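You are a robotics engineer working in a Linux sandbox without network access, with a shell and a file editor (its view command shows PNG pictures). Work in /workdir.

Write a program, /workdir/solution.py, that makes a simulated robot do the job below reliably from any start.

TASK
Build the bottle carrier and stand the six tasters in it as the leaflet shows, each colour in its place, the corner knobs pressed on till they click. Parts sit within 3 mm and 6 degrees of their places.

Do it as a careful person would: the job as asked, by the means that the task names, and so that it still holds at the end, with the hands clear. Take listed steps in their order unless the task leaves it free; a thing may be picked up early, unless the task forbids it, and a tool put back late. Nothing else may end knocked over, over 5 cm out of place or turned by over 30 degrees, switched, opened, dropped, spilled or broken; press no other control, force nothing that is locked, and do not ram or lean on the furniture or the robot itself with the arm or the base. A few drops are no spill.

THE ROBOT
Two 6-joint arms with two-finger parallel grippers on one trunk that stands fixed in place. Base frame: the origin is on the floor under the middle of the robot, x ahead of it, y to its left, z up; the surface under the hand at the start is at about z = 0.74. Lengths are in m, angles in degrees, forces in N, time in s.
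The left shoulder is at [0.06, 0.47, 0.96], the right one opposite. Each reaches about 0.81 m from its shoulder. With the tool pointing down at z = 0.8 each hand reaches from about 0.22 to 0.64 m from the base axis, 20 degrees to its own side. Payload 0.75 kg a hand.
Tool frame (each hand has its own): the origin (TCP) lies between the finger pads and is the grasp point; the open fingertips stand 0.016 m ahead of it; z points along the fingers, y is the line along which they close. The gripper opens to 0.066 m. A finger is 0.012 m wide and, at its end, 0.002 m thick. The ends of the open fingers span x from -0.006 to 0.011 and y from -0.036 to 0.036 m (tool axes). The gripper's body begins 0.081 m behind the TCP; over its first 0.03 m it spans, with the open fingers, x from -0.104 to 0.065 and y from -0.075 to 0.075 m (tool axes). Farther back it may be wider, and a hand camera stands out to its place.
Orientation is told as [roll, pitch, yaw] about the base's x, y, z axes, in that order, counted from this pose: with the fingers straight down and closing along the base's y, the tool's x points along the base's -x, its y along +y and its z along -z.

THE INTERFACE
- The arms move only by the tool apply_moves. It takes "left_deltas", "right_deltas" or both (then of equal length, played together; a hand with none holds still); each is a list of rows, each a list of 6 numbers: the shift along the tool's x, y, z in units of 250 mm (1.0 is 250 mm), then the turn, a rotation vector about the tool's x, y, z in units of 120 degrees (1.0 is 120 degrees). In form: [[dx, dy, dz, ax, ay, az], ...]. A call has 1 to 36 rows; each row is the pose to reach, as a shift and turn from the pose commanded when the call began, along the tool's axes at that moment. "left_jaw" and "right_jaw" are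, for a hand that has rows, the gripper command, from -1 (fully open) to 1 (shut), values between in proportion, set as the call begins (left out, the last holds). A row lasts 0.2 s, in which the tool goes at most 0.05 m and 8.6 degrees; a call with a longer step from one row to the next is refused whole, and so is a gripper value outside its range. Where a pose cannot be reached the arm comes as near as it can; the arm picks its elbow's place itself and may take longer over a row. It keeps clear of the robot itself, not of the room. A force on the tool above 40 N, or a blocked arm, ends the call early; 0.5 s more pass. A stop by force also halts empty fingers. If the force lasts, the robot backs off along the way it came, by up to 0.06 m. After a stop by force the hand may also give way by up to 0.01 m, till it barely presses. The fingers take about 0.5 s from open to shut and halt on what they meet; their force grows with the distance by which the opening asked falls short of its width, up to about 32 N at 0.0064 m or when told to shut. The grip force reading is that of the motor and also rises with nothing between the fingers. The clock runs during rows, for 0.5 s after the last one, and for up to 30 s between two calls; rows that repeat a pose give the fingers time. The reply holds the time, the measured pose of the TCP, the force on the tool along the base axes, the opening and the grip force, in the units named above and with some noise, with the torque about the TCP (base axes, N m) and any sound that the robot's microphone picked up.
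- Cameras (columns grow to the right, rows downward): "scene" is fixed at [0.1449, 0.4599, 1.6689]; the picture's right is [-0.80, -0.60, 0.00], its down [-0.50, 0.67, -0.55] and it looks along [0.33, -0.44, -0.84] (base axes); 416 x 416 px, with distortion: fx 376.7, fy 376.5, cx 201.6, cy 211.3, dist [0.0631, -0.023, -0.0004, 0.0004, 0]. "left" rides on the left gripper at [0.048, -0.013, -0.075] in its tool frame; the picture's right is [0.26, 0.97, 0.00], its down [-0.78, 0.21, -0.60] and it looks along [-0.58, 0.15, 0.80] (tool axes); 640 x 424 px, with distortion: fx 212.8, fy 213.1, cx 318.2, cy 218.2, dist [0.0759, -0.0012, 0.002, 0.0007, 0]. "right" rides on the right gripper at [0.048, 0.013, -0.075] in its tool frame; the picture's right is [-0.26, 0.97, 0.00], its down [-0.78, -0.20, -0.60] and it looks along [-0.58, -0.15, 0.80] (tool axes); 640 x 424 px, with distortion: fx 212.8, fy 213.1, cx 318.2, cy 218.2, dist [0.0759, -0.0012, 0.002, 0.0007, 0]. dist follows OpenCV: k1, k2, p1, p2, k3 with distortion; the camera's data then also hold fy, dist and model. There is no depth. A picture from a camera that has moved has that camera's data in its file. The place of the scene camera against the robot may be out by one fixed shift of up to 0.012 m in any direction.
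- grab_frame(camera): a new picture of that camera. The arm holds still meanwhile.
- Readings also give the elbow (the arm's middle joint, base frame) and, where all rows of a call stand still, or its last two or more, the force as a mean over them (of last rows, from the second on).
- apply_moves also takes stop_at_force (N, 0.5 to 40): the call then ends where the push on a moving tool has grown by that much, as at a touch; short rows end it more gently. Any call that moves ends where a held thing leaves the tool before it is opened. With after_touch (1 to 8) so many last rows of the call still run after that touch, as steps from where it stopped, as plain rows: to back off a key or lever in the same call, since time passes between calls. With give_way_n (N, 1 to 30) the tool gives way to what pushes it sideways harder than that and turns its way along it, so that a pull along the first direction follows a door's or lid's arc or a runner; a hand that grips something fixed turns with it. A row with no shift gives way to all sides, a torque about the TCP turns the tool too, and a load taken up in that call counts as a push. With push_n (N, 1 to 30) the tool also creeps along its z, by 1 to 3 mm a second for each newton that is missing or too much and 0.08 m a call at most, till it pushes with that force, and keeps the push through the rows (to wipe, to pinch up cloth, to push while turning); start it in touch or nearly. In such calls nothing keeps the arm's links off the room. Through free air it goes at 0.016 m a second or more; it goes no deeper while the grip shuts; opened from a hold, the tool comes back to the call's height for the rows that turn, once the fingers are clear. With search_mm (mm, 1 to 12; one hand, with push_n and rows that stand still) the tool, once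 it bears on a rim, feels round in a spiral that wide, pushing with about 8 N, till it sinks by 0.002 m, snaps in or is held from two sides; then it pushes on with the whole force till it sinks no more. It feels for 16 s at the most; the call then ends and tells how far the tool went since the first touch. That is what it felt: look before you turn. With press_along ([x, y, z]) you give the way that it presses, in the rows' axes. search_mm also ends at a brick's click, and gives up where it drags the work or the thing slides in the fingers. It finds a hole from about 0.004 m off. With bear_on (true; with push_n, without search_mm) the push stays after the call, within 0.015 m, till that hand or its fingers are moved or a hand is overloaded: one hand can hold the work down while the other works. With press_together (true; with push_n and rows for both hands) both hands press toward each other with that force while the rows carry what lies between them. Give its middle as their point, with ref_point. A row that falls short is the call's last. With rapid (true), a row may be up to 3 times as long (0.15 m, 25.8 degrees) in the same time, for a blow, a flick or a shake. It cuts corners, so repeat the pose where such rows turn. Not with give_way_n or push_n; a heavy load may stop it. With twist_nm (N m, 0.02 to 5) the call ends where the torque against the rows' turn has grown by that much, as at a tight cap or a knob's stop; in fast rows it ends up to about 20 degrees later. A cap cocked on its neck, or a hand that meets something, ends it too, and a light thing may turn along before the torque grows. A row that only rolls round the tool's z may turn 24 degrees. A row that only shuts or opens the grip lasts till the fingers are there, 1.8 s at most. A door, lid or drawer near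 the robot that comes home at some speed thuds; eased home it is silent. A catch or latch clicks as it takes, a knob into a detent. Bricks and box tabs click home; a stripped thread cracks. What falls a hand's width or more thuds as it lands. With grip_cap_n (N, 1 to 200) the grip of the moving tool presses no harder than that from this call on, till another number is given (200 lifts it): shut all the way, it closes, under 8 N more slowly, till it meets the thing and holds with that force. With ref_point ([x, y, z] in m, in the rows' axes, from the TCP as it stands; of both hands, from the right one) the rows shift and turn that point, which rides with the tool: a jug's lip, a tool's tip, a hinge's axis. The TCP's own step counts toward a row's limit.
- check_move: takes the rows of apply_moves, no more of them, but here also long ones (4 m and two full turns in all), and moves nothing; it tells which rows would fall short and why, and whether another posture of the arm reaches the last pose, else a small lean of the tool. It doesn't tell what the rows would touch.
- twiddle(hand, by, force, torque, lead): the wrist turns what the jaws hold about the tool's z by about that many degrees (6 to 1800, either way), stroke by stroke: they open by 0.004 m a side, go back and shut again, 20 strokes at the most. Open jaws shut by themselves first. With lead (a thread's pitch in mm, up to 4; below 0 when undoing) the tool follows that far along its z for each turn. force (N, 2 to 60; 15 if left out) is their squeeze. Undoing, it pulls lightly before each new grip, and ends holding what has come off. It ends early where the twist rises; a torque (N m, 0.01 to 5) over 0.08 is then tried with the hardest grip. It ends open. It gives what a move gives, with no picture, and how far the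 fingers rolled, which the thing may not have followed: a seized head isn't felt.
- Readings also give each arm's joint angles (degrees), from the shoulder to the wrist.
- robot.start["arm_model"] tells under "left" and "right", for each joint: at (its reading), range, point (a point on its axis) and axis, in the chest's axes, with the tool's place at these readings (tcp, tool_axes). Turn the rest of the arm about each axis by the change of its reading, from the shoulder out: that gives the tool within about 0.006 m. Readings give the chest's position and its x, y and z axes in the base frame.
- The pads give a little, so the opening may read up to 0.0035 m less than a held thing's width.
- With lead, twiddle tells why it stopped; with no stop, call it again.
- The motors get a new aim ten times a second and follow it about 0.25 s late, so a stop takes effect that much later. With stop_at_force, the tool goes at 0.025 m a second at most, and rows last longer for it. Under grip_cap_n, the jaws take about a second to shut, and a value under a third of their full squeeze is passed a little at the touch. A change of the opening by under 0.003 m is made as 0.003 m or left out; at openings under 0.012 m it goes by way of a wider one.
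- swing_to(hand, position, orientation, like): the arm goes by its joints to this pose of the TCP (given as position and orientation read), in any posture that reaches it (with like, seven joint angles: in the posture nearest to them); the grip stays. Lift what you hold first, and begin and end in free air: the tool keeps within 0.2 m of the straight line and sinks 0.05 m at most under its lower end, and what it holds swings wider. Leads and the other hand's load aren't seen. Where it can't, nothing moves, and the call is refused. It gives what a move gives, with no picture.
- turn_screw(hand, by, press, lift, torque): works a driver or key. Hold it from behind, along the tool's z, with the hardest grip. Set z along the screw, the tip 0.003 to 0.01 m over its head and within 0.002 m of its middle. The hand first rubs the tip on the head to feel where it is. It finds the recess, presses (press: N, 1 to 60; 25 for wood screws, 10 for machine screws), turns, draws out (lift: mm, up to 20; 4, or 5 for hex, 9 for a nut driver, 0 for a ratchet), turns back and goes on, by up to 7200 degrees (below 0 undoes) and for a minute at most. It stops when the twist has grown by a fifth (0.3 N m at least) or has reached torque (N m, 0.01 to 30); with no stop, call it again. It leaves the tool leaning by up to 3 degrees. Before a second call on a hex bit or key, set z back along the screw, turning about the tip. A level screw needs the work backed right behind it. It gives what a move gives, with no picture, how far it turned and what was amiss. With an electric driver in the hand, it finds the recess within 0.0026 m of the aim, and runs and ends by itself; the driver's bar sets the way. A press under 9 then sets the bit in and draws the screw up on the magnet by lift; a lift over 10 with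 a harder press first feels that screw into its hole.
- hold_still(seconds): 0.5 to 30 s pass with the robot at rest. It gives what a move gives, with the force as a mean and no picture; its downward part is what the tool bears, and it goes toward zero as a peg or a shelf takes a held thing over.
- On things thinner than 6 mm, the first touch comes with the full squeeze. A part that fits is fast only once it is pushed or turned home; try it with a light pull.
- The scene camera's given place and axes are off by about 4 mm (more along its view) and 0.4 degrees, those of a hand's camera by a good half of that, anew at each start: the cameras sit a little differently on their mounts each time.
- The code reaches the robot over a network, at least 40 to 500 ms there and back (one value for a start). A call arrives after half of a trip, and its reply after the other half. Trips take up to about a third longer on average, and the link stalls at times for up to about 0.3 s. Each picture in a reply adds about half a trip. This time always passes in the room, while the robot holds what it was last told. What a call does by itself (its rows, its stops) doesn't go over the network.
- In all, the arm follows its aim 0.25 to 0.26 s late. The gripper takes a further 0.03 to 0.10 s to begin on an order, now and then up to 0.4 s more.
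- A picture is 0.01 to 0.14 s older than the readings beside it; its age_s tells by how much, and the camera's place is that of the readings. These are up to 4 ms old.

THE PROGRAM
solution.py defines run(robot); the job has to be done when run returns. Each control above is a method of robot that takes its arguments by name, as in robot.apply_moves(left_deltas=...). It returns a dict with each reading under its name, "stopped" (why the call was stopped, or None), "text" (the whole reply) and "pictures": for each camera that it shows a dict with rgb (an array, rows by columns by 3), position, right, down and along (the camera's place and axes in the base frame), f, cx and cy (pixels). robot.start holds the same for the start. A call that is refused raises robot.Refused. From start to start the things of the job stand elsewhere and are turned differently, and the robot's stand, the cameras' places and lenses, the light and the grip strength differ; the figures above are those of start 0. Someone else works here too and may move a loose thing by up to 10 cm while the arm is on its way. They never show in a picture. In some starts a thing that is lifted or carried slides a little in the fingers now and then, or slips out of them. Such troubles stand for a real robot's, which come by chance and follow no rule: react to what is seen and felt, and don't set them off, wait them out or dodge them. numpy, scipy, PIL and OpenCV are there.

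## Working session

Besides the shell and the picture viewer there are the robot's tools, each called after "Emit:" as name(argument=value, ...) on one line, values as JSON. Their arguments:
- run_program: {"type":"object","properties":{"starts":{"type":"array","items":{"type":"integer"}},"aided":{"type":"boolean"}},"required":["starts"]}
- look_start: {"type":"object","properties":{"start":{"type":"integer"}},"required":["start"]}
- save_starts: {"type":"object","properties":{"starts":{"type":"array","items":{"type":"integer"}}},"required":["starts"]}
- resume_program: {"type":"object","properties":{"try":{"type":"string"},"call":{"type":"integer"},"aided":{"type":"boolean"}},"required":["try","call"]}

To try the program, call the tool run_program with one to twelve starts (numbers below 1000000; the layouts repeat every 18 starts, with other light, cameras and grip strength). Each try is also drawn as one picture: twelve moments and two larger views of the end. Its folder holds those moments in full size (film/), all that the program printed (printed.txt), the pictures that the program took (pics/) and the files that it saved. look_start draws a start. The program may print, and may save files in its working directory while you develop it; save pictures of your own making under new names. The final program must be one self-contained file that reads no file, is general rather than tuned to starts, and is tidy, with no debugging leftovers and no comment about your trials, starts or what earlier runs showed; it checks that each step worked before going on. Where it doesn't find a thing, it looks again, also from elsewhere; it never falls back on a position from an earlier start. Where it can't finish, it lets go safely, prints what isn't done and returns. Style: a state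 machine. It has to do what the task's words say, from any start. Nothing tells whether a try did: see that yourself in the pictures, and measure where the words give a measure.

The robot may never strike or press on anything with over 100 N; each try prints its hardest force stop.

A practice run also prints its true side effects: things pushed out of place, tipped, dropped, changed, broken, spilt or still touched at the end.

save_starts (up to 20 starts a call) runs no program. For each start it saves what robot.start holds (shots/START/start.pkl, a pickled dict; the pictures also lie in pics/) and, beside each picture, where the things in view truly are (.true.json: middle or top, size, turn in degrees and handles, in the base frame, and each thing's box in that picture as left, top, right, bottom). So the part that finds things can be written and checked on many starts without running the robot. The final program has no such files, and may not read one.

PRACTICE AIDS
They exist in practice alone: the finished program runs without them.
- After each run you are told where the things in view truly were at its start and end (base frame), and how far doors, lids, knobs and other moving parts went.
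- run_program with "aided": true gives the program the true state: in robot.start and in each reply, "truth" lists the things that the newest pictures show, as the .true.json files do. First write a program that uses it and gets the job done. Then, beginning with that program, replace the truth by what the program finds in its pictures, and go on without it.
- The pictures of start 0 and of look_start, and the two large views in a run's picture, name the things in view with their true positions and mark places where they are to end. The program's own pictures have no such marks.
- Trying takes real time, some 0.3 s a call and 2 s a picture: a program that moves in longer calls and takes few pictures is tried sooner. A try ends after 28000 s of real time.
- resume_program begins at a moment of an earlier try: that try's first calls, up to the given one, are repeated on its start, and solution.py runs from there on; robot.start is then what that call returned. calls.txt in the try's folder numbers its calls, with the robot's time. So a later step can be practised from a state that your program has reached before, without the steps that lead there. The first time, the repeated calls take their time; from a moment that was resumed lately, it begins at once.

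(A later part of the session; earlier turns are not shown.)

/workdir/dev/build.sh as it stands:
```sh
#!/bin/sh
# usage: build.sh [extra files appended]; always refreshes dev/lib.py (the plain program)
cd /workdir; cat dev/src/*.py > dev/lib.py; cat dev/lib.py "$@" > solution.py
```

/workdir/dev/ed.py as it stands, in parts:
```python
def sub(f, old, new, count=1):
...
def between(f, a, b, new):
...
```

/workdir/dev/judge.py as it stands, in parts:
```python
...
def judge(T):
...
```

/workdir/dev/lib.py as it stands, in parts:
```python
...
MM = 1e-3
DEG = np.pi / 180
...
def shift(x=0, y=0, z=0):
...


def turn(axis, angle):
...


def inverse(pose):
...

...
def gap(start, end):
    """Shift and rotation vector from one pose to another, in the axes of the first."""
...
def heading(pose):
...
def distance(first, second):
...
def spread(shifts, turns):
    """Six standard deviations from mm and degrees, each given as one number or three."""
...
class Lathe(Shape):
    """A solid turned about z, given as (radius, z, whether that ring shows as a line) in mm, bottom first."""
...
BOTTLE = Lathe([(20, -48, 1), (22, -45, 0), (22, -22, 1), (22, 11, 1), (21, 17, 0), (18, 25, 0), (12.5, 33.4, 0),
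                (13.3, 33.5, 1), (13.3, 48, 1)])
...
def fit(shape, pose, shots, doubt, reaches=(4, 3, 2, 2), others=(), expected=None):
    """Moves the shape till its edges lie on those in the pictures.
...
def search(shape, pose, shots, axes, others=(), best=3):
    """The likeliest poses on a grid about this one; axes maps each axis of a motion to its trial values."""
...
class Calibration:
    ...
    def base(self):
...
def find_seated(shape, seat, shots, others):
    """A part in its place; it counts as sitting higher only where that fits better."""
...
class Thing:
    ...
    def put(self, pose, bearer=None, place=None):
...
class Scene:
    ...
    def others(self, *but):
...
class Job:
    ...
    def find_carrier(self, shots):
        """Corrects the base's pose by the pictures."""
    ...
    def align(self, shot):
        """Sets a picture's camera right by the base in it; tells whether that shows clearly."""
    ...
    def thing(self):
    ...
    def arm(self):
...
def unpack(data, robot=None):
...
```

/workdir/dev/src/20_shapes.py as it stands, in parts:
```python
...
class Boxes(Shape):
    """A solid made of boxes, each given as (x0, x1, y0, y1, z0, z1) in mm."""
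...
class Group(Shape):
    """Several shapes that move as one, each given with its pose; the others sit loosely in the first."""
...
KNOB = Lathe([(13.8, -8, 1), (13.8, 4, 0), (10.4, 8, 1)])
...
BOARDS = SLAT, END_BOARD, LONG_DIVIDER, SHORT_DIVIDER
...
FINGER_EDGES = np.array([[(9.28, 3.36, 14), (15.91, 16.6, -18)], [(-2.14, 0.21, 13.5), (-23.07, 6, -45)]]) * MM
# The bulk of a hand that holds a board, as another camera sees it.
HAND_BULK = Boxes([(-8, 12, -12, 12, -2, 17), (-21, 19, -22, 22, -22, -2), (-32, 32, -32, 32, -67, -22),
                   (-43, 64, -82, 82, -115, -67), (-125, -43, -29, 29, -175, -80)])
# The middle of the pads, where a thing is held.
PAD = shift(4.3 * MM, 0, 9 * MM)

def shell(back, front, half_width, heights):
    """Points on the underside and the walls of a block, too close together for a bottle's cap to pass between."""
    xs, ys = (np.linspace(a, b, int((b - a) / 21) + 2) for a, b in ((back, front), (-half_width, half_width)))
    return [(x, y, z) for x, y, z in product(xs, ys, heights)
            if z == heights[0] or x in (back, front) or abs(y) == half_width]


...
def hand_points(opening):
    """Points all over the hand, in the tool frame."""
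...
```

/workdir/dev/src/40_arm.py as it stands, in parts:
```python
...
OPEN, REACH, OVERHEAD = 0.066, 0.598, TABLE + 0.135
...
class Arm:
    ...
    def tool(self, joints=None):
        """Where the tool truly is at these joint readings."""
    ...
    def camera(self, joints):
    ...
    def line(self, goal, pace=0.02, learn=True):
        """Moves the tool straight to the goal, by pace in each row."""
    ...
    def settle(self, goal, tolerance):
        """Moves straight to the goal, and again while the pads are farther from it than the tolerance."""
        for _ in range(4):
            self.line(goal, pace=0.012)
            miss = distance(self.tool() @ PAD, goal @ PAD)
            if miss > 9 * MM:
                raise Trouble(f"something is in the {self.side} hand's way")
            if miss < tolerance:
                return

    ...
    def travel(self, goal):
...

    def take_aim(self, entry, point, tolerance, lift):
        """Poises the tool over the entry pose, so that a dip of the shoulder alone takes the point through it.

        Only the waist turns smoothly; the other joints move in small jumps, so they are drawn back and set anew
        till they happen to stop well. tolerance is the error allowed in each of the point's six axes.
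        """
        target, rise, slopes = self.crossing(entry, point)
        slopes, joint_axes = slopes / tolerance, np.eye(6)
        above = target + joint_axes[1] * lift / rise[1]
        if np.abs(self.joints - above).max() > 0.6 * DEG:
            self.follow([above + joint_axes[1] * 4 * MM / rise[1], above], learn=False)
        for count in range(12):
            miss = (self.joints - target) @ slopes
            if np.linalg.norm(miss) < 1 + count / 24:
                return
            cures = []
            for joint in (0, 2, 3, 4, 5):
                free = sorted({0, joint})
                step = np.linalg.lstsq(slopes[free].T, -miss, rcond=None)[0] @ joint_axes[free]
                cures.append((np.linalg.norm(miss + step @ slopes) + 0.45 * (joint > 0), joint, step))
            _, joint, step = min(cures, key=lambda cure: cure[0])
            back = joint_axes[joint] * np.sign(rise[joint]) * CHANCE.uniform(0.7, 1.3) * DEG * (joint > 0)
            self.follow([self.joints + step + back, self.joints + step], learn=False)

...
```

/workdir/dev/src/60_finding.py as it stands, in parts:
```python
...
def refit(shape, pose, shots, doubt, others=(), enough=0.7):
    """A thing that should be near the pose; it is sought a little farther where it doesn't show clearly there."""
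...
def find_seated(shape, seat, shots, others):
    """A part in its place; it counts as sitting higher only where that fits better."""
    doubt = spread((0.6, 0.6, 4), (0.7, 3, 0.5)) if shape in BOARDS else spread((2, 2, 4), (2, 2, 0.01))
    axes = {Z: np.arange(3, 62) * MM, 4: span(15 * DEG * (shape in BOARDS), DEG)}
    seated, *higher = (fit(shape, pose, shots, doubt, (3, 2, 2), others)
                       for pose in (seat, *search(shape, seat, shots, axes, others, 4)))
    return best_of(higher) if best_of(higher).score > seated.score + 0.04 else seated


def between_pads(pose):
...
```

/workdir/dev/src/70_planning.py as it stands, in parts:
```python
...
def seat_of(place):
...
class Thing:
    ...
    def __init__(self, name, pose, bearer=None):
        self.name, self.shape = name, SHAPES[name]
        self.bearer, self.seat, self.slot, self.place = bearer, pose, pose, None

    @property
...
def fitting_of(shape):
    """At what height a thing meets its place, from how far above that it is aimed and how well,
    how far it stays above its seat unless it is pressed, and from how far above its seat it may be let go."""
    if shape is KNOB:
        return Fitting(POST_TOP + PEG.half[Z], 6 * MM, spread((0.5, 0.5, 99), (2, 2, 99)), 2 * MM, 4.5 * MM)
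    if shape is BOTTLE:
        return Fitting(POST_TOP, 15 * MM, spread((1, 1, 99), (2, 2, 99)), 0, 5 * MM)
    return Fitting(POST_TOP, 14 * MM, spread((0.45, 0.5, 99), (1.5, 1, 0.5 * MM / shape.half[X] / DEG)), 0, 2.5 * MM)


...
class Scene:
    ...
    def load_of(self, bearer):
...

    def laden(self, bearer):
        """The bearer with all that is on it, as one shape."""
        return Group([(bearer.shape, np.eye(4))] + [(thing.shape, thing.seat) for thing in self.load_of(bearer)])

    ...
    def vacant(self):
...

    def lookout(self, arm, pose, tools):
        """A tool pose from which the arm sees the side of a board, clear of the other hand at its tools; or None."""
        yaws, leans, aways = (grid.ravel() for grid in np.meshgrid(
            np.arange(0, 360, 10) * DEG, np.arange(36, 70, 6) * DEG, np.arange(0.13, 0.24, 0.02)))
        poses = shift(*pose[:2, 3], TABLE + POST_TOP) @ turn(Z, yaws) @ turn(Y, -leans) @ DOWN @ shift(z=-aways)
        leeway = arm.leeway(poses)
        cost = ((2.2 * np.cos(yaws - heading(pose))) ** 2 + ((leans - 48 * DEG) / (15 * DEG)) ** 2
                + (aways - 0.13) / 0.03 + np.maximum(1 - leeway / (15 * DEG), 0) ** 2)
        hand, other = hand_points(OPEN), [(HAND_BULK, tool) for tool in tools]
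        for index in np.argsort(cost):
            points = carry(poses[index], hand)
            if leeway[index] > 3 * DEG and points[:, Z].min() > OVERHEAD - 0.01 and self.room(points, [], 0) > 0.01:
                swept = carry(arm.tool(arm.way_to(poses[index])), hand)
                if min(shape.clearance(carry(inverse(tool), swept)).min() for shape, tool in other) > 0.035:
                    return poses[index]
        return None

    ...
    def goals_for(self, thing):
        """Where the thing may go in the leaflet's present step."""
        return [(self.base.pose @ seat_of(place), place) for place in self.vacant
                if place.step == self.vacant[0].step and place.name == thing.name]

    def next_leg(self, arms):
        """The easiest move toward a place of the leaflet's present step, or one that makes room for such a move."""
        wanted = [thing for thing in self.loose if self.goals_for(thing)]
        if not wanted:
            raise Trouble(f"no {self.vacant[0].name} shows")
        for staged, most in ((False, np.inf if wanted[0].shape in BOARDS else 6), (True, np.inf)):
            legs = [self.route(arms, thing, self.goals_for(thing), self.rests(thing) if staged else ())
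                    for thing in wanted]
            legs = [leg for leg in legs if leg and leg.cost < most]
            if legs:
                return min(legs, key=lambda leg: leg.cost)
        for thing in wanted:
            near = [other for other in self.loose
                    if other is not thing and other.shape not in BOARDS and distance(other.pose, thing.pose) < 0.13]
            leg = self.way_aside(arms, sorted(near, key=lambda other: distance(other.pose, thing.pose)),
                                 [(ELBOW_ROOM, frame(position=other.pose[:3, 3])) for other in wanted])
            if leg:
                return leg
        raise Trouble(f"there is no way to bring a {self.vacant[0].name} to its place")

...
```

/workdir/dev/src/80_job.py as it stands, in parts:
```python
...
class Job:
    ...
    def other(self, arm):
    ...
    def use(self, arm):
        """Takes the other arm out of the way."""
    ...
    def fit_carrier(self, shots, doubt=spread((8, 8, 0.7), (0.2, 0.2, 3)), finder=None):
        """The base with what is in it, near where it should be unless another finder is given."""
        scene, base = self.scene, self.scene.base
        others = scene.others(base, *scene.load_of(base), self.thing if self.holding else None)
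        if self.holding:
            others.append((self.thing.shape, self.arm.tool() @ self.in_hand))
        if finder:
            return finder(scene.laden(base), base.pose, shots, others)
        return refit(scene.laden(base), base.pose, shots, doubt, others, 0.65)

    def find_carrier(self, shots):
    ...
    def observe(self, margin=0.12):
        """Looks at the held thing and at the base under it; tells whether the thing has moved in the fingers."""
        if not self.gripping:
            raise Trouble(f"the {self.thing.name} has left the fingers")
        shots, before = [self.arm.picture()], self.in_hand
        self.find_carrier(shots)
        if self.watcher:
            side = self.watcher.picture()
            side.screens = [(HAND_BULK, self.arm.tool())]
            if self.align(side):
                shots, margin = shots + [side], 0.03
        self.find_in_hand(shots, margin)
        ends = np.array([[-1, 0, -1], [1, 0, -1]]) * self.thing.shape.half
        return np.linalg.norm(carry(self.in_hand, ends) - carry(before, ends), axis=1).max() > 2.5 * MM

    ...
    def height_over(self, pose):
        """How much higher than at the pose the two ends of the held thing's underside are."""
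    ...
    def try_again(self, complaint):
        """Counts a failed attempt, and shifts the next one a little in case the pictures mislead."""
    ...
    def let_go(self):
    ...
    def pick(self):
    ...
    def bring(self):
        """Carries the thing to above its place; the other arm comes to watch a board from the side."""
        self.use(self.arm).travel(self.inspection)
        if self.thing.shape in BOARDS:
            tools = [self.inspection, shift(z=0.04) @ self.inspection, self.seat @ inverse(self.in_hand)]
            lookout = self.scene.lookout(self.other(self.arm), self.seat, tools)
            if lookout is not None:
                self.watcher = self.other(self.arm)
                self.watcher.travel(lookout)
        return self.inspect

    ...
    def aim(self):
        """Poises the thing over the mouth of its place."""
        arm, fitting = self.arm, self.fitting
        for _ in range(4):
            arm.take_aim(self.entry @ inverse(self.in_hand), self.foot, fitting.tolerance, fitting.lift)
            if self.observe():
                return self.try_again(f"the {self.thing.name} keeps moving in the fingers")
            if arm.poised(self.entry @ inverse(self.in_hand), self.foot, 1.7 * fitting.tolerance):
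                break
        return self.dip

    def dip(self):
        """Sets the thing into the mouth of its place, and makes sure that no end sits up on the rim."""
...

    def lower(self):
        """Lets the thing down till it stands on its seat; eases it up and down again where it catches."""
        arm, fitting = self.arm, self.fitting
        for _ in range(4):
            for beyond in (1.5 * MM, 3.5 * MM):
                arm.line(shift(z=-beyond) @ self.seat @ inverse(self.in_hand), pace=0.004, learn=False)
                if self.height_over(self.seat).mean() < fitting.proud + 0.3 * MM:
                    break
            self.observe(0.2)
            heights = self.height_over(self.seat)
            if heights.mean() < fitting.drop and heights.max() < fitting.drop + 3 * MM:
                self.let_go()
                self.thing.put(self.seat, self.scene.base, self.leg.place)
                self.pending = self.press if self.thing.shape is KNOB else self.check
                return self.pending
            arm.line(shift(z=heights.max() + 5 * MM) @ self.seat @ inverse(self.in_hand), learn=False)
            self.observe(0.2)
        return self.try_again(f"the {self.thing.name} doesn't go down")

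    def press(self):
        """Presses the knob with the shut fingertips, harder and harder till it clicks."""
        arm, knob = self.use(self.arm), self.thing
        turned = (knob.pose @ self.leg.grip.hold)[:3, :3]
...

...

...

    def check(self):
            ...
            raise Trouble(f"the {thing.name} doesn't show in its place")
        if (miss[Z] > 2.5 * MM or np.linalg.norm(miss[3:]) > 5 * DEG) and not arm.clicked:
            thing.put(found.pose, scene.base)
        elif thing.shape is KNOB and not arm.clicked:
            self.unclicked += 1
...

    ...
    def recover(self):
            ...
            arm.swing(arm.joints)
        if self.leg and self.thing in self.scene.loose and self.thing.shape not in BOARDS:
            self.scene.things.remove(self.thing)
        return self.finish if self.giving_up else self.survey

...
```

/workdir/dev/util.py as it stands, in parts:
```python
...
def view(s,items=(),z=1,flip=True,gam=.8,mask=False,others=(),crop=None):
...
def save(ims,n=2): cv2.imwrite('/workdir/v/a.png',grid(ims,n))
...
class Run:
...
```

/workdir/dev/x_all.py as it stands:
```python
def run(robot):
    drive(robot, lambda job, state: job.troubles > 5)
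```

```bash
cd /workdir/dev; cat src/30_vision.py | sed -n 1,230p
```

```text
# ---------------------------------------------------------------- pictures and shape fitting

Fit = namedtuple("Fit", "pose score count information")
BINS = 12
# Hues, and the saturation from which each of them counts as the colour of a bottle.
VIVID = (5, 12, 16, 20, 33, 36, 41, 47, 55, 70, 160, 170), (0.22, 0.45, 0.55, 1, 1, 0.55, 0.42, 0.33, 0.26, 0.2, 0.16, 1)


def table_grid(step, heights, left=0.66):
    """Points at these heights over the part of the table that the arms can work on, indexed by x, y and height."""
    axes = np.arange(0.16, 0.80, step), np.arange(-0.56, left, step), TABLE + np.atleast_1d(heights)
    return np.stack(np.meshgrid(*axes, indexing="ij"), -1)


class Shot:
    """A picture of a hand camera, with the arm's joints and opening at that moment."""

    def __init__(self, arm, picture, joints):
        self.arm, self.joints, self.opening = arm, joints, arm.opening
        self.rgb = cv2.convertScaleAbs(np.ascontiguousarray(picture["rgb"]), alpha=arm.gain)
        self.size = np.array(self.rgb.shape[1::-1])
        self.focal = np.array([picture["f"], picture.get("fy", picture["f"])])
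        self.centre = np.array([picture["cx"], picture["cy"]]) - 0.45
        self.lens = np.array(picture.get("dist", np.zeros(5)), float)
        self.correction, self.screens = np.eye(4), []

    @property
    def pose(self):
        return self.correction @ self.arm.camera(self.joints)

    @property
    def tool(self):
        return self.arm.tool(self.joints)

    @cached_property
    def light(self):
        return (self.rgb.astype(np.float32) / 255) ** 2.2

    @cached_property
    def free(self):
        """Where the fingers don't cover the picture."""
        covered = np.zeros(self.rgb.shape[:2], np.uint8)
        for corners, side in product(FINGER, (-1, 1)):
            corners = (corners + [0, self.opening / 2, 0]) * [1, side, 1]
            points = np.linspace(corners[:, None], corners[None], 5).reshape(-1, 3)
            points = carry(inverse(self.arm.mount), points)
            hull = cv2.convexHull(self.project(points[points[:, 2] > 5 * MM]).astype(np.float32))
            cv2.fillConvexPoly(covered, np.round(hull).astype(np.int32), 1)
        return cv2.dilate(covered, np.ones((11, 11), np.uint8)) == 0

    @cached_property
    def colours(self):
        """Masks of the colours that matter, judged against the table's grey."""
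        rgb = cv2.GaussianBlur(self.rgb.astype(np.float32), (0, 0), 0.7) + 1
        seen, shown = self.sample(rgb, table_grid(0.01, 0))
        grey = seen[shown & (seen.min(-1) > 0.8 * seen.max(-1)) & (seen.max(-1) > 100)]
        white = np.median(grey, axis=0) if len(grey) > 40 else np.full(3, 190)
        hue, saturation, value = cv2.split(cv2.cvtColor(rgb / white.astype(np.float32), cv2.COLOR_RGB2HSV))
        hue = np.where(hue > 330, hue - 360, hue)
        vivid = (value > 0.3) & (saturation > np.interp(hue, *VIVID))
        return {"vivid": vivid, "red": vivid & (hue < 20), "yellow": vivid & (hue > 33) & (hue < 47),
                "green": vivid & (hue > 85),
                "base": (hue > 18) & (hue < 35) & (saturation > 0.24) & (saturation < 0.7) & (value > 0.62),
                "wood": (hue > 30) & (hue < 65) & (saturation > 0.1) & (value > 0.6) & ~vivid,
                "dark": np.clip((0.85 - value) / 0.35, 0, 1) * (saturation * value < 0.3) * ~vivid,
                "table": (saturation < np.interp(value, (0.8, 1.05), (0.13, 0.06))) & (value > 0.55)}

    def only(self, colour):
        """The same picture with nothing left in it but the mask of one colour."""
        plain = copy(self)
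        plain.light = cv2.GaussianBlur(self.colours[colour].astype(np.float32), (0, 0), 1.5)[..., None].repeat(3, 2)
        return plain

    def project(self, points):
        """Pixels of points given in the camera's frame."""
        depth = np.maximum(points[..., 2], MM)
        x, y = np.clip(points[..., 0] / depth, -6, 6), np.clip(points[..., 1] / depth, -6, 6)
        k1, k2, p1, p2, k3 = self.lens
        r = np.minimum(x * x + y * y, 6)
        scale = 1 + r * (k1 + r * (k2 + r * k3))
        return np.stack([x * scale + 2 * p1 * x * y + p2 * (r + 2 * x * x),
                         y * scale + 2 * p2 * x * y + p1 * (r + 2 * y * y)], -1) * self.focal + self.centre

    def shows(self, pixels, border=4):
        inside = ((pixels > border) & (pixels < self.size - 1 - border)).all(-1)
        return inside & self.at(self.free, pixels)

    def at(self, image, pixels):
        index = np.clip(np.rint(pixels).astype(int), 0, self.size - 1)
        return image[index[..., 1], index[..., 0]]

    def sample(self, image, points):
        """The image's values at points of the room, and whether the picture shows those points."""
        pixels = self.project(carry(inverse(self.pose), points))
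        return self.at(image, pixels), self.shows(pixels)

    def contour(self, shape, pose, others=()):
        """The shape's visible edge points, with their pixels and normals in the picture."""
        local = inverse(self.pose) @ pose
        eye = inverse(local)[:3, 3]
        points, tangents = shape.outline(eye)
        pixels = self.project(carry(local, points))
        step = self.project(carry(local, points + 0.1 * MM * tangents)) - pixels
        keep = np.flatnonzero(self.shows(pixels) & (np.linalg.norm(step, axis=1) > 0.02))
        keep = keep[~shape.hides(points[keep], eye)]
        keep = keep[~hidden(carry(pose, points[keep]), self.pose[:3, 3], [*others, *self.screens])]
        return points[keep], pixels[keep], unit(step[keep])[:, ::-1] * [-1, 1]

    def edges_near(self, pixels, normals, reach):
        """How far along its normal the likeliest edge lies from each pixel, and how clear it is (0 to 1)."""
        steps = np.arange(-reach - 1, reach + 1.01, 0.5)
        profile = 0
        for aside in (-1.5, 0, 1.5):
            grid = (pixels + aside * normals[:, ::-1] * [-1, 1])[:, None] + steps[:, None] * normals[:, None]
            profile = profile + cv2.remap(self.light, grid.astype(np.float32), None, cv2.INTER_CUBIC,
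                                          borderMode=cv2.BORDER_REPLICATE) / 3
        slope = np.linalg.norm(profile[:, 2:] - profile[:, :-2], axis=2)
        slope *= 9 / (profile.mean((1, 2))[:, None] + 0.02) ** 0.55
        before, middle, after = slope[:, :-2], slope[:, 1:-1], slope[:, 2:]
        steps = steps[2:-2]
        merit = np.minimum(middle, 1.5) * np.exp(-0.5 * (steps / (0.6 * reach)) ** 2)
        merit *= (middle >= before) & (middle > after)
        best = np.arange(len(pixels)), merit.argmax(1)
        fine = 0.25 * (before - after)[best] / np.minimum((before - 2 * middle + after)[best], -1e-6)
        return steps[best[1]] + np.clip(fine, -0.5, 0.5), np.minimum(middle[best], 1) * (merit[best] > 0)

    def edge_maps(self):
        """For each direction of the normal, how much nearer each pixel is to such an edge than its surroundings."""
        image = self.rgb.astype(np.float32)
        dx, dy = cv2.Sobel(image, -1, 1, 0) / 4, cv2.Sobel(image, -1, 0, 1) / 4
        xx, xy, yy = (dx * dx).sum(2), (dx * dy).sum(2), (dy * dy).sum(2)
        size, angle = np.sqrt(xx + yy), 0.5 * np.arctan2(2 * xy, xx - yy)
        strength = size / (size + 20) * self.free
        maps = [cv2.GaussianBlur((strength * np.cos(angle - k * np.pi / BINS) ** 12).astype(np.float32), (0, 0), 1.2)
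                for k in range(BINS)]
        return np.array([image - 0.6 * cv2.blur(image, (21, 21)) for image in maps])


def share(shots, colour, points, unless=None):
    """For each point, in what share of the pictures that show it it has the colour; few pictures count for less."""
    total, count = 0, 0.5
    for shot in shots:
        pixels = shot.project(carry(inverse(shot.pose), points))
        shown = shot.shows(pixels) & ~shot.at(shot.colours[unless], pixels) if unless else shot.shows(pixels)
        total, count = total + shot.at(shot.colours[colour], pixels) * shown, count + shown
    return total / count


def fit(shape, pose, shots, doubt, reaches=(4, 3, 2, 2), others=(), expected=None):
    """Moves the shape till its edges lie on those in the pictures.

    doubt tells how far, in its own axes, the shape may be from the expected pose.
    """
    expected = pose if expected is None else expected
    probes = motion(np.vstack([np.zeros(6), 1e-5 * np.eye(6)]))
    cameras = [inverse(shot.pose) for shot in shots]
    for reach in reaches:
        views = []
        for shot, camera in zip(shots, cameras):
            points, pixels, normals = shot.contour(shape, pose, others)
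            if len(points):
                offsets, clarity = shot.edges_near(pixels, normals, reach)
                views.append((shot, camera, points, normals, pixels + offsets[:, None] * normals, clarity))
        if not views:
            return Fit(pose, 0.0, 0, np.zeros((6, 6)))
        clarity = np.concatenate([view[-1] for view in views])
        play = np.concatenate([shape.play(points) * shot.focal[0] / carry(camera @ pose, points)[:, Z]
                               for shot, camera, points, *_ in views])
        scatter = np.hypot(0.22 * reach, play)
        for _ in range(3):
            misses = np.hstack([((shot.project(carry(camera @ pose @ probes, points)) - goals) * normals).sum(-1)
                                for shot, camera, points, normals, goals, _ in views])
            slopes = (misses[1:] - misses[0]) / 1e-5
            weighted = slopes * clarity * 0.44 ** 2 / (scatter ** 2 + misses[0] ** 2)
            information = weighted @ slopes.T
            pull = weighted @ misses[0] + gap(expected, pose) / doubt ** 2
            pose = pose @ motion(-np.linalg.solve(information + np.diag(doubt ** -2), pull))
    return Fit(pose, (clarity * (np.abs(misses[0]) < np.hypot(0.9, play))).mean(), len(clarity), information)


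def search(shape, pose, shots, axes, others=(), best=3):
    """The likeliest poses on a grid about this one; axes maps each axis of a motion to its trial values."""
    grid = np.zeros([len(values) for values in axes.values()] + [6])
    for axis, values in zip(axes, np.meshgrid(*axes.values(), indexing="ij")):
        grid[..., axis] = values
    poses = pose @ motion(grid.reshape(-1, 6))
    merit = np.zeros(len(poses))
    for shot in shots:
        points, _, normals = shot.contour(shape, pose, others)
        every = max(1, len(points) // 200)
        points, normals = points[::every], normals[::every]
        bins = np.rint(np.arctan2(normals[:, 1], normals[:, 0]) / np.pi * BINS).astype(int) % BINS
        pixels = shot.project(carry(inverse(shot.pose) @ poses, points))
        index = np.clip(np.rint(pixels).astype(int), 0, shot.size - 1)
        merit += every * (shot.edge_maps()[bins, index[..., 1], index[..., 0]] * shot.shows(pixels)).sum(1)
    peaks = np.flatnonzero(merit >= ndimage.maximum_filter(merit.reshape(grid.shape[:-1]), 3).ravel())
    return poses[peaks[np.argsort(-merit[peaks])[:best]]]


def span(limit, step):
    count = round(limit / step)
    return np.arange(-count, count + 1) * step


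def merit_of(found):
    return found.score * found.count / (found.count + 30)


def best_of(fits):
    return max(fits, key=merit_of)


def clearest(shots, shape, pose, count):
    """The pictures that show the most of the shape."""
    def seen(shot):
        return shot.sample(shot.free, carry(pose, shape.skin))[1].mean() ** 2 / distance(shot.pose, pose)
    return sorted(shots, key=seen)[-count:]
```

```bash
cd /workdir/dev; cat > t_bot3.py <<'E'
from util import *
E=[]
for n,st in ((39,34),(38,38),(39,32),(36,26),(39,33),(38,42)):
    R=Run(n,st,final=False); M=R.log['marks']; TT=[T['things'] if isinstance(T,dict) else T for T in R.log['truth']]
    for i,m in enumerate(M):
        if m[1]=='check':
            J=unpack(m[3])[0]
            if J.thing.shape is not BOTTLE or M[i+1][2]-m[2]!=2: continue
            k=m[2]; pl=J.leg.place; shots=[R[k],R[k+1]]
            f=J.find_carrier(shots)
            al=[J.align(s) for s in shots]; B=J.scene.base.pose
            found=fit(BOTTLE,J.thing.pose,shots,spread((2,2,.3),(.1,.1,.01)),(4,3,2,2),J.scene.others(J.thing))
            f2=find_seated(BOTTLE,J.thing.pose,shots,J.scene.others(J.thing))
            T=TT[k+1]; b=[t for t in T if 'base' in t['name']][0]; a=np.radians(b['yaw']); a+=np.pi*(np.cos(a-heading(B))<0)
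            c=[(turn(Z,-a)[:3,:3]@(np.array(t['centre'])-b['centre']))[:2]*1e3-[pl.x,pl.y] for t in T if 'bottle' in t['name']]
            t=min(c,key=np.linalg.norm); e=(inverse(B)@found.pose)[:2,3]*1e3-[pl.x,pl.y]; e2=(inverse(B)@f2.pose)[:2,3]*1e3-[pl.x,pl.y]
            print(n,st,J.arm.side[0],f'B{f.score:.2f} {found.score:.2f}',al,'true',t.round(1),'err',(e-t).round(1),(e2-t).round(1)); E.append(np.r_[e-t,e2-t])
E=np.array(E); print(E.mean(0),E.std(0))
E
OMP_NUM_THREADS=1 python t_bot3.py
```

```text
39 34 r B0.84 0.62 [np.True_, np.True_] true [-0.6  0.1] err [ 1.1 -0.3] [ 0.  -0.3]
39 34 r B0.76 0.45 [np.True_, np.True_] true [3.1 0.9] err [-0.5 -0.5] [-1.5 -0.2]
39 34 r B0.60 0.43 [np.True_, np.True_] true [4.9 0.9] err [-2.3 -0.6] [-3.3 -0.4]
39 34 r B0.72 0.55 [np.True_, np.True_] true [-1.5  1.5] err [ 1.  -0.8] [ 0.4 -0.8]
39 34 r B0.69 0.64 [np.True_, np.True_] true [-0.7  1.2] err [ 0.7 -0. ] [-0.2 -0.1]
39 34 r B0.65 0.56 [np.True_, np.True_] true [ 2.8 -0.3] err [-1.   0.2] [-1.5  0.4]
38 38 r B0.74 0.48 [np.True_, np.True_] true [-0.3 -2.5] err [-0.5  0.1] [-0.1  2. ]
38 38 r B0.67 0.59 [np.True_, np.True_] true [-0.6 -0.2] err [-0.3 -1.3] [-0.1 -0.6]
38 38 r B0.64 0.48 [np.True_, np.True_] true [-2.   0.1] err [ 0.9 -1. ] [ 1.5 -0.4]
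38 38 r B0.72 0.52 [np.True_, np.True_] true [ 0.1 -0. ] err [-0.3 -0.9] [0.5 0.8]
38 38 r B0.68 0.54 [np.True_, np.True_] true [0.6 0.2] err [-0.5 -0.3] [-0.2  0.5]
38 38 r B0.63 0.58 [np.True_, np.True_] true [ 2.2 -0.6] err [ 0.1 -0.1] [-0.4  0.5]
39 32 r B0.87 0.69 [np.True_, np.True_] true [-1.3  1. ] err [ 0.9 -0.3] [ 0.2 -0.6]
39 32 r B0.86 0.62 [np.True_, np.True_] true [-1.1 -0.3] err [0.9 0. ] [ 0.2 -0.1]
39 32 l B0.71 0.55 [np.True_, np.True_] true [0.2 2.4] err [-0.1 -0.7] [-0.  -0.8]
39 32 r B0.78 0.64 [np.True_, np.True_] true [0.6 1.2] err [-0.  -0.7] [ 0.1 -0.8]
39 32 r B0.79 0.67 [np.True_, np.True_] true [-0.4  2. ] err [-0.1 -0.6] [-0.3 -0.6]
39 32 l B0.75 0.61 [np.True_, np.True_] true [2.  1.7] err [-0.5  0. ] [-1.2 -0.4]
36 26 r B0.84 0.64 [np.True_, np.True_] true [2.8 2.2] err [-0.8 -1.3] [-2.5 -1.5]
36 26 r B0.79 0.63 [np.True_, np.True_] true [ 2.3 -0.3] err [-1.4 -1.1] [-1.3 -0.3]
36 26 r B0.75 0.64 [np.True_, np.True_] true [2.1 1.1] err [-1.2 -0.4] [-1.2 -0.4]
36 26 r B0.77 0.65 [np.True_, np.True_] true [ 1.3 -1.5] err [-1.   1.3] [-1.1  1.4]
36 26 r B0.79 0.67 [np.True_, np.True_] true [0.1 0.7] err [-0.3 -0.6] [0.2 0.4]
36 26 r B0.79 0.62 [np.True_, np.True_] true [ 1.6 -1. ] err [-1.   0.1] [-1.1  0.4]
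39 33 r B0.83 0.63 [np.True_, np.True_] true [1.7 1.8] err [-1.1 -1.1] [-1.2 -1.2]
39 33 r B0.79 0.64 [np.True_, np.True_] true [1.7 1.2] err [-1. -1.] [-0.8 -0.6]
39 33 r B0.74 0.62 [np.True_, np.True_] true [ 1.8 -0.4] err [-0.9  0.6] [-1.   0.3]
39 33 r B0.84 0.70 [np.True_, np.True_] true [1.2 0.8] err [-0.9 -0.8] [-0.8 -0.1]
39 33 r B0.81 0.64 [np.True_, np.True_] true [ 0.3 -1.5] err [-0.3  0.9] [0.  1.1]
39 33 r B0.83 0.63 [np.True_, np.True_] true [1.2 0.2] err [-1.2 -1.1] [-1.  -0.7]
38 42 r B0.70 0.60 [np.True_, np.True_] true [ 2.1 -1. ] err [-0.7 -0. ] [-0.9  0.5]
38 42 r B0.66 0.56 [np.True_, np.True_] true [-0.2 -0.6] err [-0.1  0.1] [-0.8  0.3]
38 42 r B0.66 0.54 [np.True_, np.True_] true [-0.3 -0.4] err [0.1 0.3] [-0.3  0.6]
38 42 r B0.72 0.60 [np.True_, np.True_] true [-0.3 -0.9] err [-0.1  1. ] [-0.1  1.3]
38 42 r B0.71 0.61 [np.True_, np.True_] true [-1. -2.] err [0.8 1. ] [0.7 1.2]
38 42 l B0.77 0.66 [np.True_, np.True_] true [1.1 1.2] err [-0.7 -0.2] [-0.7  0.2]
[-0.35 -0.28 -0.55  0.03] [0.78 0.66 0.88 0.76]
```

```bash
cd /workdir/dev; cat > t_tmp.py <<'E'
from util import *
ims=[]
for n,st,which in ((39,34,2),(36,26,0)):
    R=Run(n,st,final=False); M=R.log['marks']; c=0
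    for i,m in enumerate(M):
        if m[1]=='check':
            J=unpack(m[3])[0]
            if J.thing.shape is not BOTTLE: continue
            if c==which:
                k=m[2]; shots=[R[k],R[k+1]]; J.find_carrier(shots); [J.align(s) for s in shots]
                found=fit(BOTTLE,J.thing.pose,shots,spread((2,2,.3),(.1,.1,.01)),(4,3,2,2),J.scene.others(J.thing))
                for s in shots:
                    im=view(s,[(BOTTLE,found.pose)],z=3,others=J.scene.others(J.thing),crop=(640,480)); ims.append(im)
            c+=1
save(ims)
E
OMP_NUM_THREADS=1 python t_tmp.py
```

```text
(no output)
```

View /workdir/v/a.png

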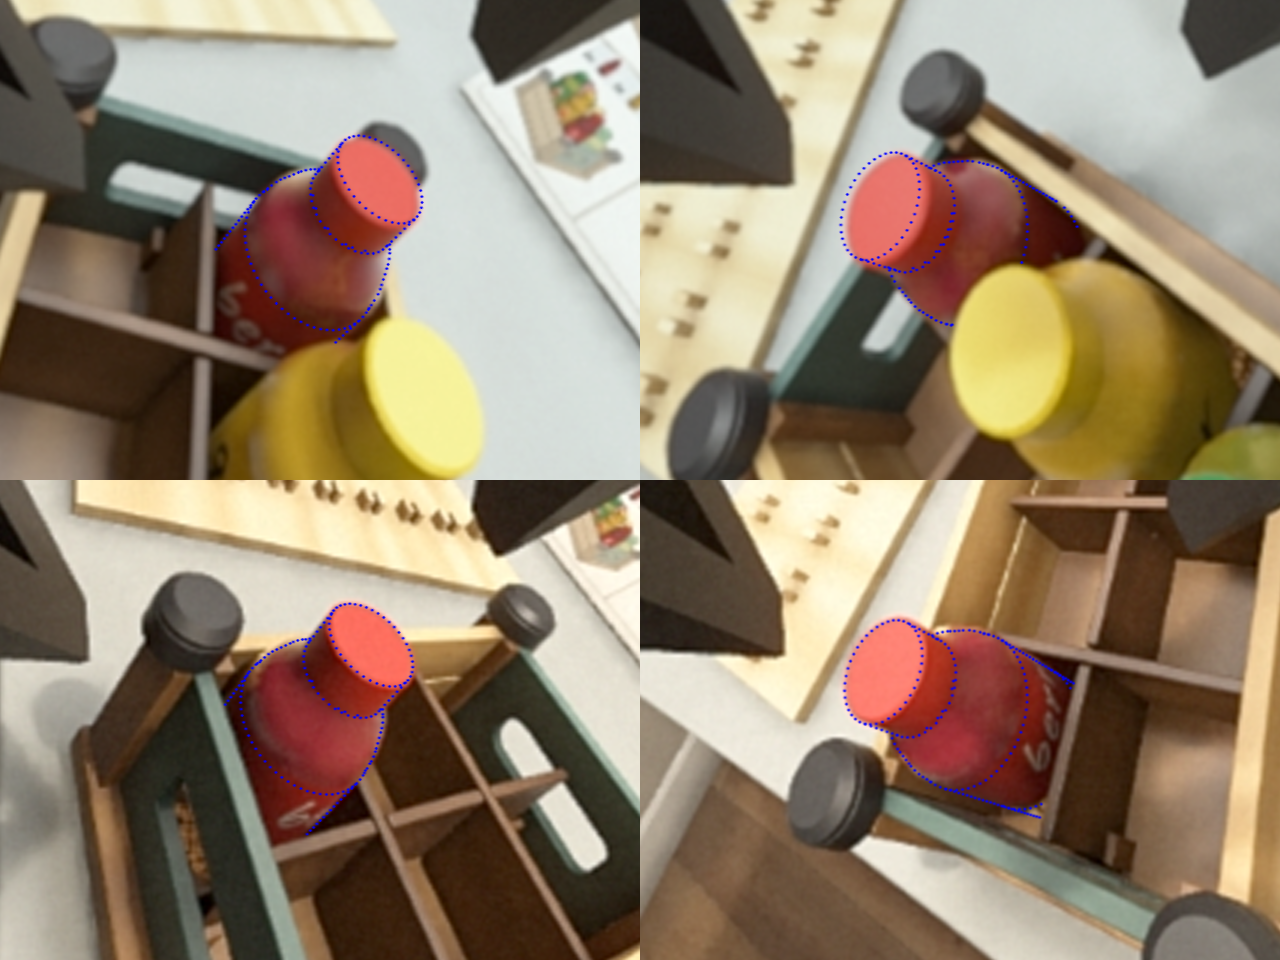

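```bash
cd /workdir/dev; cat > t_bot3.py <<'E'
from util import *
E=[];TR=[]
CAP=Lathe([(13.3,33.5,1),(13.3,48,1)])
for n,st in ((39,34),(38,38),(39,32),(36,26),(39,33),(38,42),(39,39),(39,35)):
    R=Run(n,st,final=False); M=R.log['marks']; TT=[T['things'] if isinstance(T,dict) else T for T in R.log['truth']]
    for i,m in enumerate(M):
        if m[1]=='check':
            J=unpack(m[3])[0]
            if J.thing.shape is not BOTTLE or M[i+1][2]-m[2]!=2: continue
            k=m[2]; pl=J.leg.place; shots=[R[k],R[k+1]]
            th=J.thing; P=th.pose; B0=J.scene.base.pose; seat=th.seat; th.put(P)
            f=J.find_carrier(shots)
            al=[J.align(s) for s in shots]; B=J.scene.base.pose; P=B@seat; oth=J.scene.others(th)
            d=spread((4,4,.3),(.1,.1,.01))
            fs=[fit(BOTTLE,P,shots,d,(7,5,3,2,2),oth),fit(BOTTLE.plain,P,shots,d,(7,5,3,2,2),oth),fit(CAP,P,shots,d,(7,5,3,2,2),oth),fit(CAP,P,shots,spread((4,4,2),.01),(7,5,3,2,2),oth)]
            T=TT[k+1]; b=[t for t in T if 'base' in t['name']][0]; a=np.radians(b['yaw']); a+=np.pi*(np.cos(a-heading(B))<0)
            c=[(turn(Z,-a)[:3,:3]@(np.array(t['centre'])-b['centre']))[:2]*1e3-[pl.x,pl.y] for t in T if 'bottle' in t['name']]
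            t=min(c,key=np.linalg.norm); es=[(inverse(B)@f.pose)[:2,3]*1e3-[pl.x,pl.y]-t for f in fs]
            E.append(np.r_[np.ravel(es),[f.score for f in fs],gap(P,fs[-1].pose)[2]*1e3]); TR.append(t)
E=np.array(E); TR=np.array(TR); print(E.mean(0),E.std(0),np.abs(E).max(0),sep='\n')
for j in range(4): print(np.polyfit(TR.ravel(),E[:,2*j:2*j+2].ravel(),1))
E
OMP_NUM_THREADS=1 python t_bot3.py
```

```text
[-0.09 -0.33 -0.09 -0.35 -0.05 -0.53 -0.08 -0.5   0.61  0.67  0.74  0.74 -0.13]
[0.65 0.72 0.69 0.67 0.88 0.7  0.88 0.74 0.05 0.06 0.08 0.08 0.45]
[1.24 2.05 1.35 1.55 1.78 2.28 1.72 2.3  0.68 0.77 0.91 0.92 1.12]
[-0.19 -0.11]
[-0.17 -0.13]
[-0.22 -0.17]
[-0.24 -0.16]
```

```bash
cd /workdir/dev; cp -r src /tmp/src_039
cat ed.py; python - <<'E'
from ed import *
sub('20_shapes.py','''# The bulk of a hand that holds a board, as another camera sees it.
HAND_BULK = Boxes([(-8, 12, -12, 12, -2, 17), (-21, 19, -22, 22, -22, -2), (-32, 32, -32, 32, -67, -22),
                   (-43, 64, -82, 82, -115, -67), (-125, -43, -29, 29, -175, -80)])
''','')
sub('20_shapes.py','''def shell(back, front''','''def hand_bulk(opening):
    """The hand as a solid that hides things from another camera."""
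    half = opening / 2 / MM
    fingers = ((-8, 12, 9, -2, 17), (-21, 19, 19, -22, -2), (-32, 32, 29, -67, -22))
    return Boxes([(back, front, -half - thick, half + thick, top, tip) for back, front, thick, top, tip in fingers]
                 + [(-43, 64, -82, 82, -115, -67), (-125, -43, -29, 29, -175, -80)])


def shell(back, front''')
sub('70_planning.py','''    def lookout(self, arm, pose, tools):
        """A tool pose from which the arm sees the side of a board, clear of the other hand at its tools; or None."""''',
'''    def lookout(self, arm, pose, hands):
        """A tool pose from which the arm sees a thing's side, clear of the other hand, given as solids; or None."""''')
sub('70_planning.py','''        hand, other = hand_points(OPEN), [(HAND_BULK, tool) for tool in tools]
''','''        hand = hand_points(OPEN)
''')
sub('70_planning.py','for shape, tool in other) > 0.035','for shape, tool in hands) > 0.035')
sub('70_planning.py','''    def laden(self, bearer):
        """The bearer with all that is on it, as one shape."""
        return Group([(bearer.shape, np.eye(4))] + [(thing.shape, thing.seat) for thing in self.load_of(bearer)])''',
'''    def laden(self, bearer, but=None):
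        """The bearer with what is on it, as one shape."""
        load = [(thing.shape, thing.seat) for thing in self.load_of(bearer) if thing is not but]
        return Group([(bearer.shape, np.eye(4)), *load])''')
sub('70_planning.py','''        return [(self.base.pose @ seat_of(place), place) for place in self.vacant
                if place.step == self.vacant[0].step and place.name == thing.name]
''','''        goals = [(self.base.pose @ seat_of(place), place) for place in self.vacant
                 if place.step == self.vacant[0].step and place.name == thing.name]
        return [(pose, place) for pose, place in goals
                if all(other is thing or distance(other.pose, pose) > 0.02 for other in self.loose)]
''')
sub('70_planning.py','''        wanted = [thing for thing in self.loose if self.goals_for(thing)]
''','''        wanted = [thing for thing in self.loose if self.goals_for(thing)]
        wanted = [thing for thing in wanted if thing.bearer is self.base] or wanted
''')
sub('70_planning.py','''        self.bearer, self.seat, self.slot, self.place = bearer, pose, pose, None
''','''        self.bearer, self.seat, self.slot, self.place, self.placings = bearer, pose, pose, None, 0
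''')
sub('70_planning.py','spread((1, 1, 99), (2, 2, 99)), 0, 5 * MM)','spread((0.7, 0.7, 99), (1.5, 1.5, 99)), 0, 4 * MM)')
sub('60_finding.py','''    seated, *higher = (fit(shape, pose, shots, doubt, (3, 2, 2), others)
                       for pose in (seat, *search(shape, seat, shots, axes, others, 4)))
''','''    seated, *higher = (fit(shape, pose, shots, doubt, (3, 2, 2), others)
                       for pose in (seat, *search(shape, seat, shots, axes, others, 4)))
    if shape is BOTTLE:
        seated = fit(shape, seat, shots, spread((4, 4, 0.3), (0.1, 0.1, 0.01)), (7, 5, 3, 2, 2), others)
''')
sub('40_arm.py','''            if miss > 9 * MM:
''','''            if miss > (9 if count else 15) * MM:
''')
sub('40_arm.py','''        for _ in range(4):
            self.line(goal, pace=0.012)''','''        for count in range(4):
            self.line(goal, pace=0.012)''')
sub('40_arm.py','def take_aim(self, entry, point, tolerance, lift):','def take_aim(self, entry, point, tolerance, lift, run_up=DEG):')
sub('40_arm.py','''so they are drawn back and set anew
        till they happen to stop well. tolerance''','''so they are drawn back by the run-up and
        set anew till they happen to stop well. tolerance''')
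sub('40_arm.py','CHANCE.uniform(0.7, 1.3) * DEG * (joint > 0)','CHANCE.uniform(0.7, 1.3) * run_up * (joint > 0)')
sub('80_job.py','''        others = scene.others(base, *scene.load_of(base), self.thing if self.holding else None)
        if self.holding:
            others.append((self.thing.shape, self.arm.tool() @ self.in_hand))
        if finder:
            return finder(scene.laden(base), base.pose, shots, others)
        return refit(scene.laden(base), base.pose, shots, doubt, others, 0.65)
''','''        unsure = self.thing if self.holding or self.pending else None
        shape, others = scene.laden(base, unsure), scene.others(base, unsure, *scene.load_of(base))
        if unsure:
            others.append((unsure.shape, self.arm.tool() @ self.in_hand if self.holding else unsure.pose))
        return finder(shape, base.pose, shots, others) if finder else refit(shape, base.pose, shots, doubt, others, 0.65)
''')
sub('80_job.py','side.screens = [(HAND_BULK, self.arm.tool())]','side.screens = [(hand_bulk(self.leg.grip.width), self.arm.tool())]')
sub('80_job.py','''the other arm comes to watch a board from the side."""
        self.use(self.arm).travel(self.inspection)
        if self.thing.shape in BOARDS:
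            tools = [self.inspection, shift(z=0.04) @ self.inspection, self.seat @ inverse(self.in_hand)]
            lookout = self.scene.lookout(self.other(self.arm), self.seat, tools)
''','''the other arm comes to watch a tall thing from the side."""
        self.use(self.arm).travel(self.inspection)
        if self.thing.shape is not KNOB:
            tools = [self.inspection, shift(z=0.04) @ self.inspection, self.seat @ inverse(self.in_hand)]
            hands = [(hand_bulk(self.leg.grip.width), tool) for tool in tools]
            lookout = self.scene.lookout(self.other(self.arm), self.seat, hands)
''')
between('80_job.py','    def lower(self):','    def press(self):','''    def descend(self):
        """Takes the thing down to its seat; a bottle, which has play there, is centred just above it."""
        arm, fitting, loose = self.arm, self.fitting, self.thing.shape is BOTTLE
        if loose:
            arm.line(shift(z=8 * MM) @ self.seat @ inverse(self.in_hand), pace=0.004, learn=False)
            self.observe(0.2)
            arm.take_aim(self.seat @ inverse(self.in_hand), self.foot, fitting.tolerance, 8 * MM, run_up=0)
        for beyond in (1.5 * MM, 3.5 * MM):
            if loose:
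                arm.dip(self.height_over(self.seat).mean() + beyond - MM, self.foot)
            else:
                arm.line(shift(z=-beyond) @ self.seat @ inverse(self.in_hand), pace=0.004, learn=False)
            if self.height_over(self.seat).mean() < fitting.proud + 0.3 * MM:
                return

    def lower(self):
        """Lets the thing down till it stands on its seat; eases it up and down again where it catches."""
        arm, fitting = self.arm, self.fitting
        for _ in range(4):
            self.descend()
            self.observe(0.2)
            heights = self.height_over(self.seat)
            if heights.mean() < fitting.drop and heights.max() < fitting.drop + 3 * MM:
                self.let_go()
                self.thing.put(self.seat, self.scene.base, self.leg.place)
                self.thing.placings += 1
                self.pending = self.press if self.thing.shape is KNOB else self.check
                return self.pending
            arm.line(shift(z=heights.max() + 5 * MM) @ self.seat @ inverse(self.in_hand), learn=False)
            self.observe(0.2)
        return self.try_again(f"the {self.thing.name} doesn't go down")

''')
sub('80_job.py','''        if (miss[Z] > 2.5 * MM or np.linalg.norm(miss[3:]) > 5 * DEG) and not arm.clicked:
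            thing.put(found.pose, scene.base)
''','''        off_centre = thing.shape is BOTTLE and np.hypot(*miss[:2]) > (1.4 + 0.3 * thing.placings) * MM
        if (off_centre or miss[Z] > 2.5 * MM or np.linalg.norm(miss[3:]) > 5 * DEG) and not arm.clicked:
            thing.put(found.pose, scene.base)
''')
sub('80_job.py','''        if self.leg and self.thing in self.scene.loose and self.thing.shape not in BOARDS:
''','''        if self.leg and self.thing in self.scene.loose and not self.thing.bearer and self.thing.shape not in BOARDS:
''')
E
grep -n HAND_BULK src/*.py hook.py
```

```text
def sub(f, old, new, count=1):
    p='/workdir/dev/src/'+f+('' if f.endswith('.py') else '.py'); s=open(p).read()
    assert old in s, (f, old[:60])
    open(p,'w').write(s.replace(old,new,count))
def between(f, a, b, new):
    p='/workdir/dev/src/'+f+('' if f.endswith('.py') else '.py'); s=open(p).read()
    i=s.index(a); j=s.index(b,i) if b else len(s)
    open(p,'w').write(s[:i]+new+s[j:])
```

```bash
cd /workdir; python dev/mk.py dev/x_all.py && echo built
```

```text
built
```

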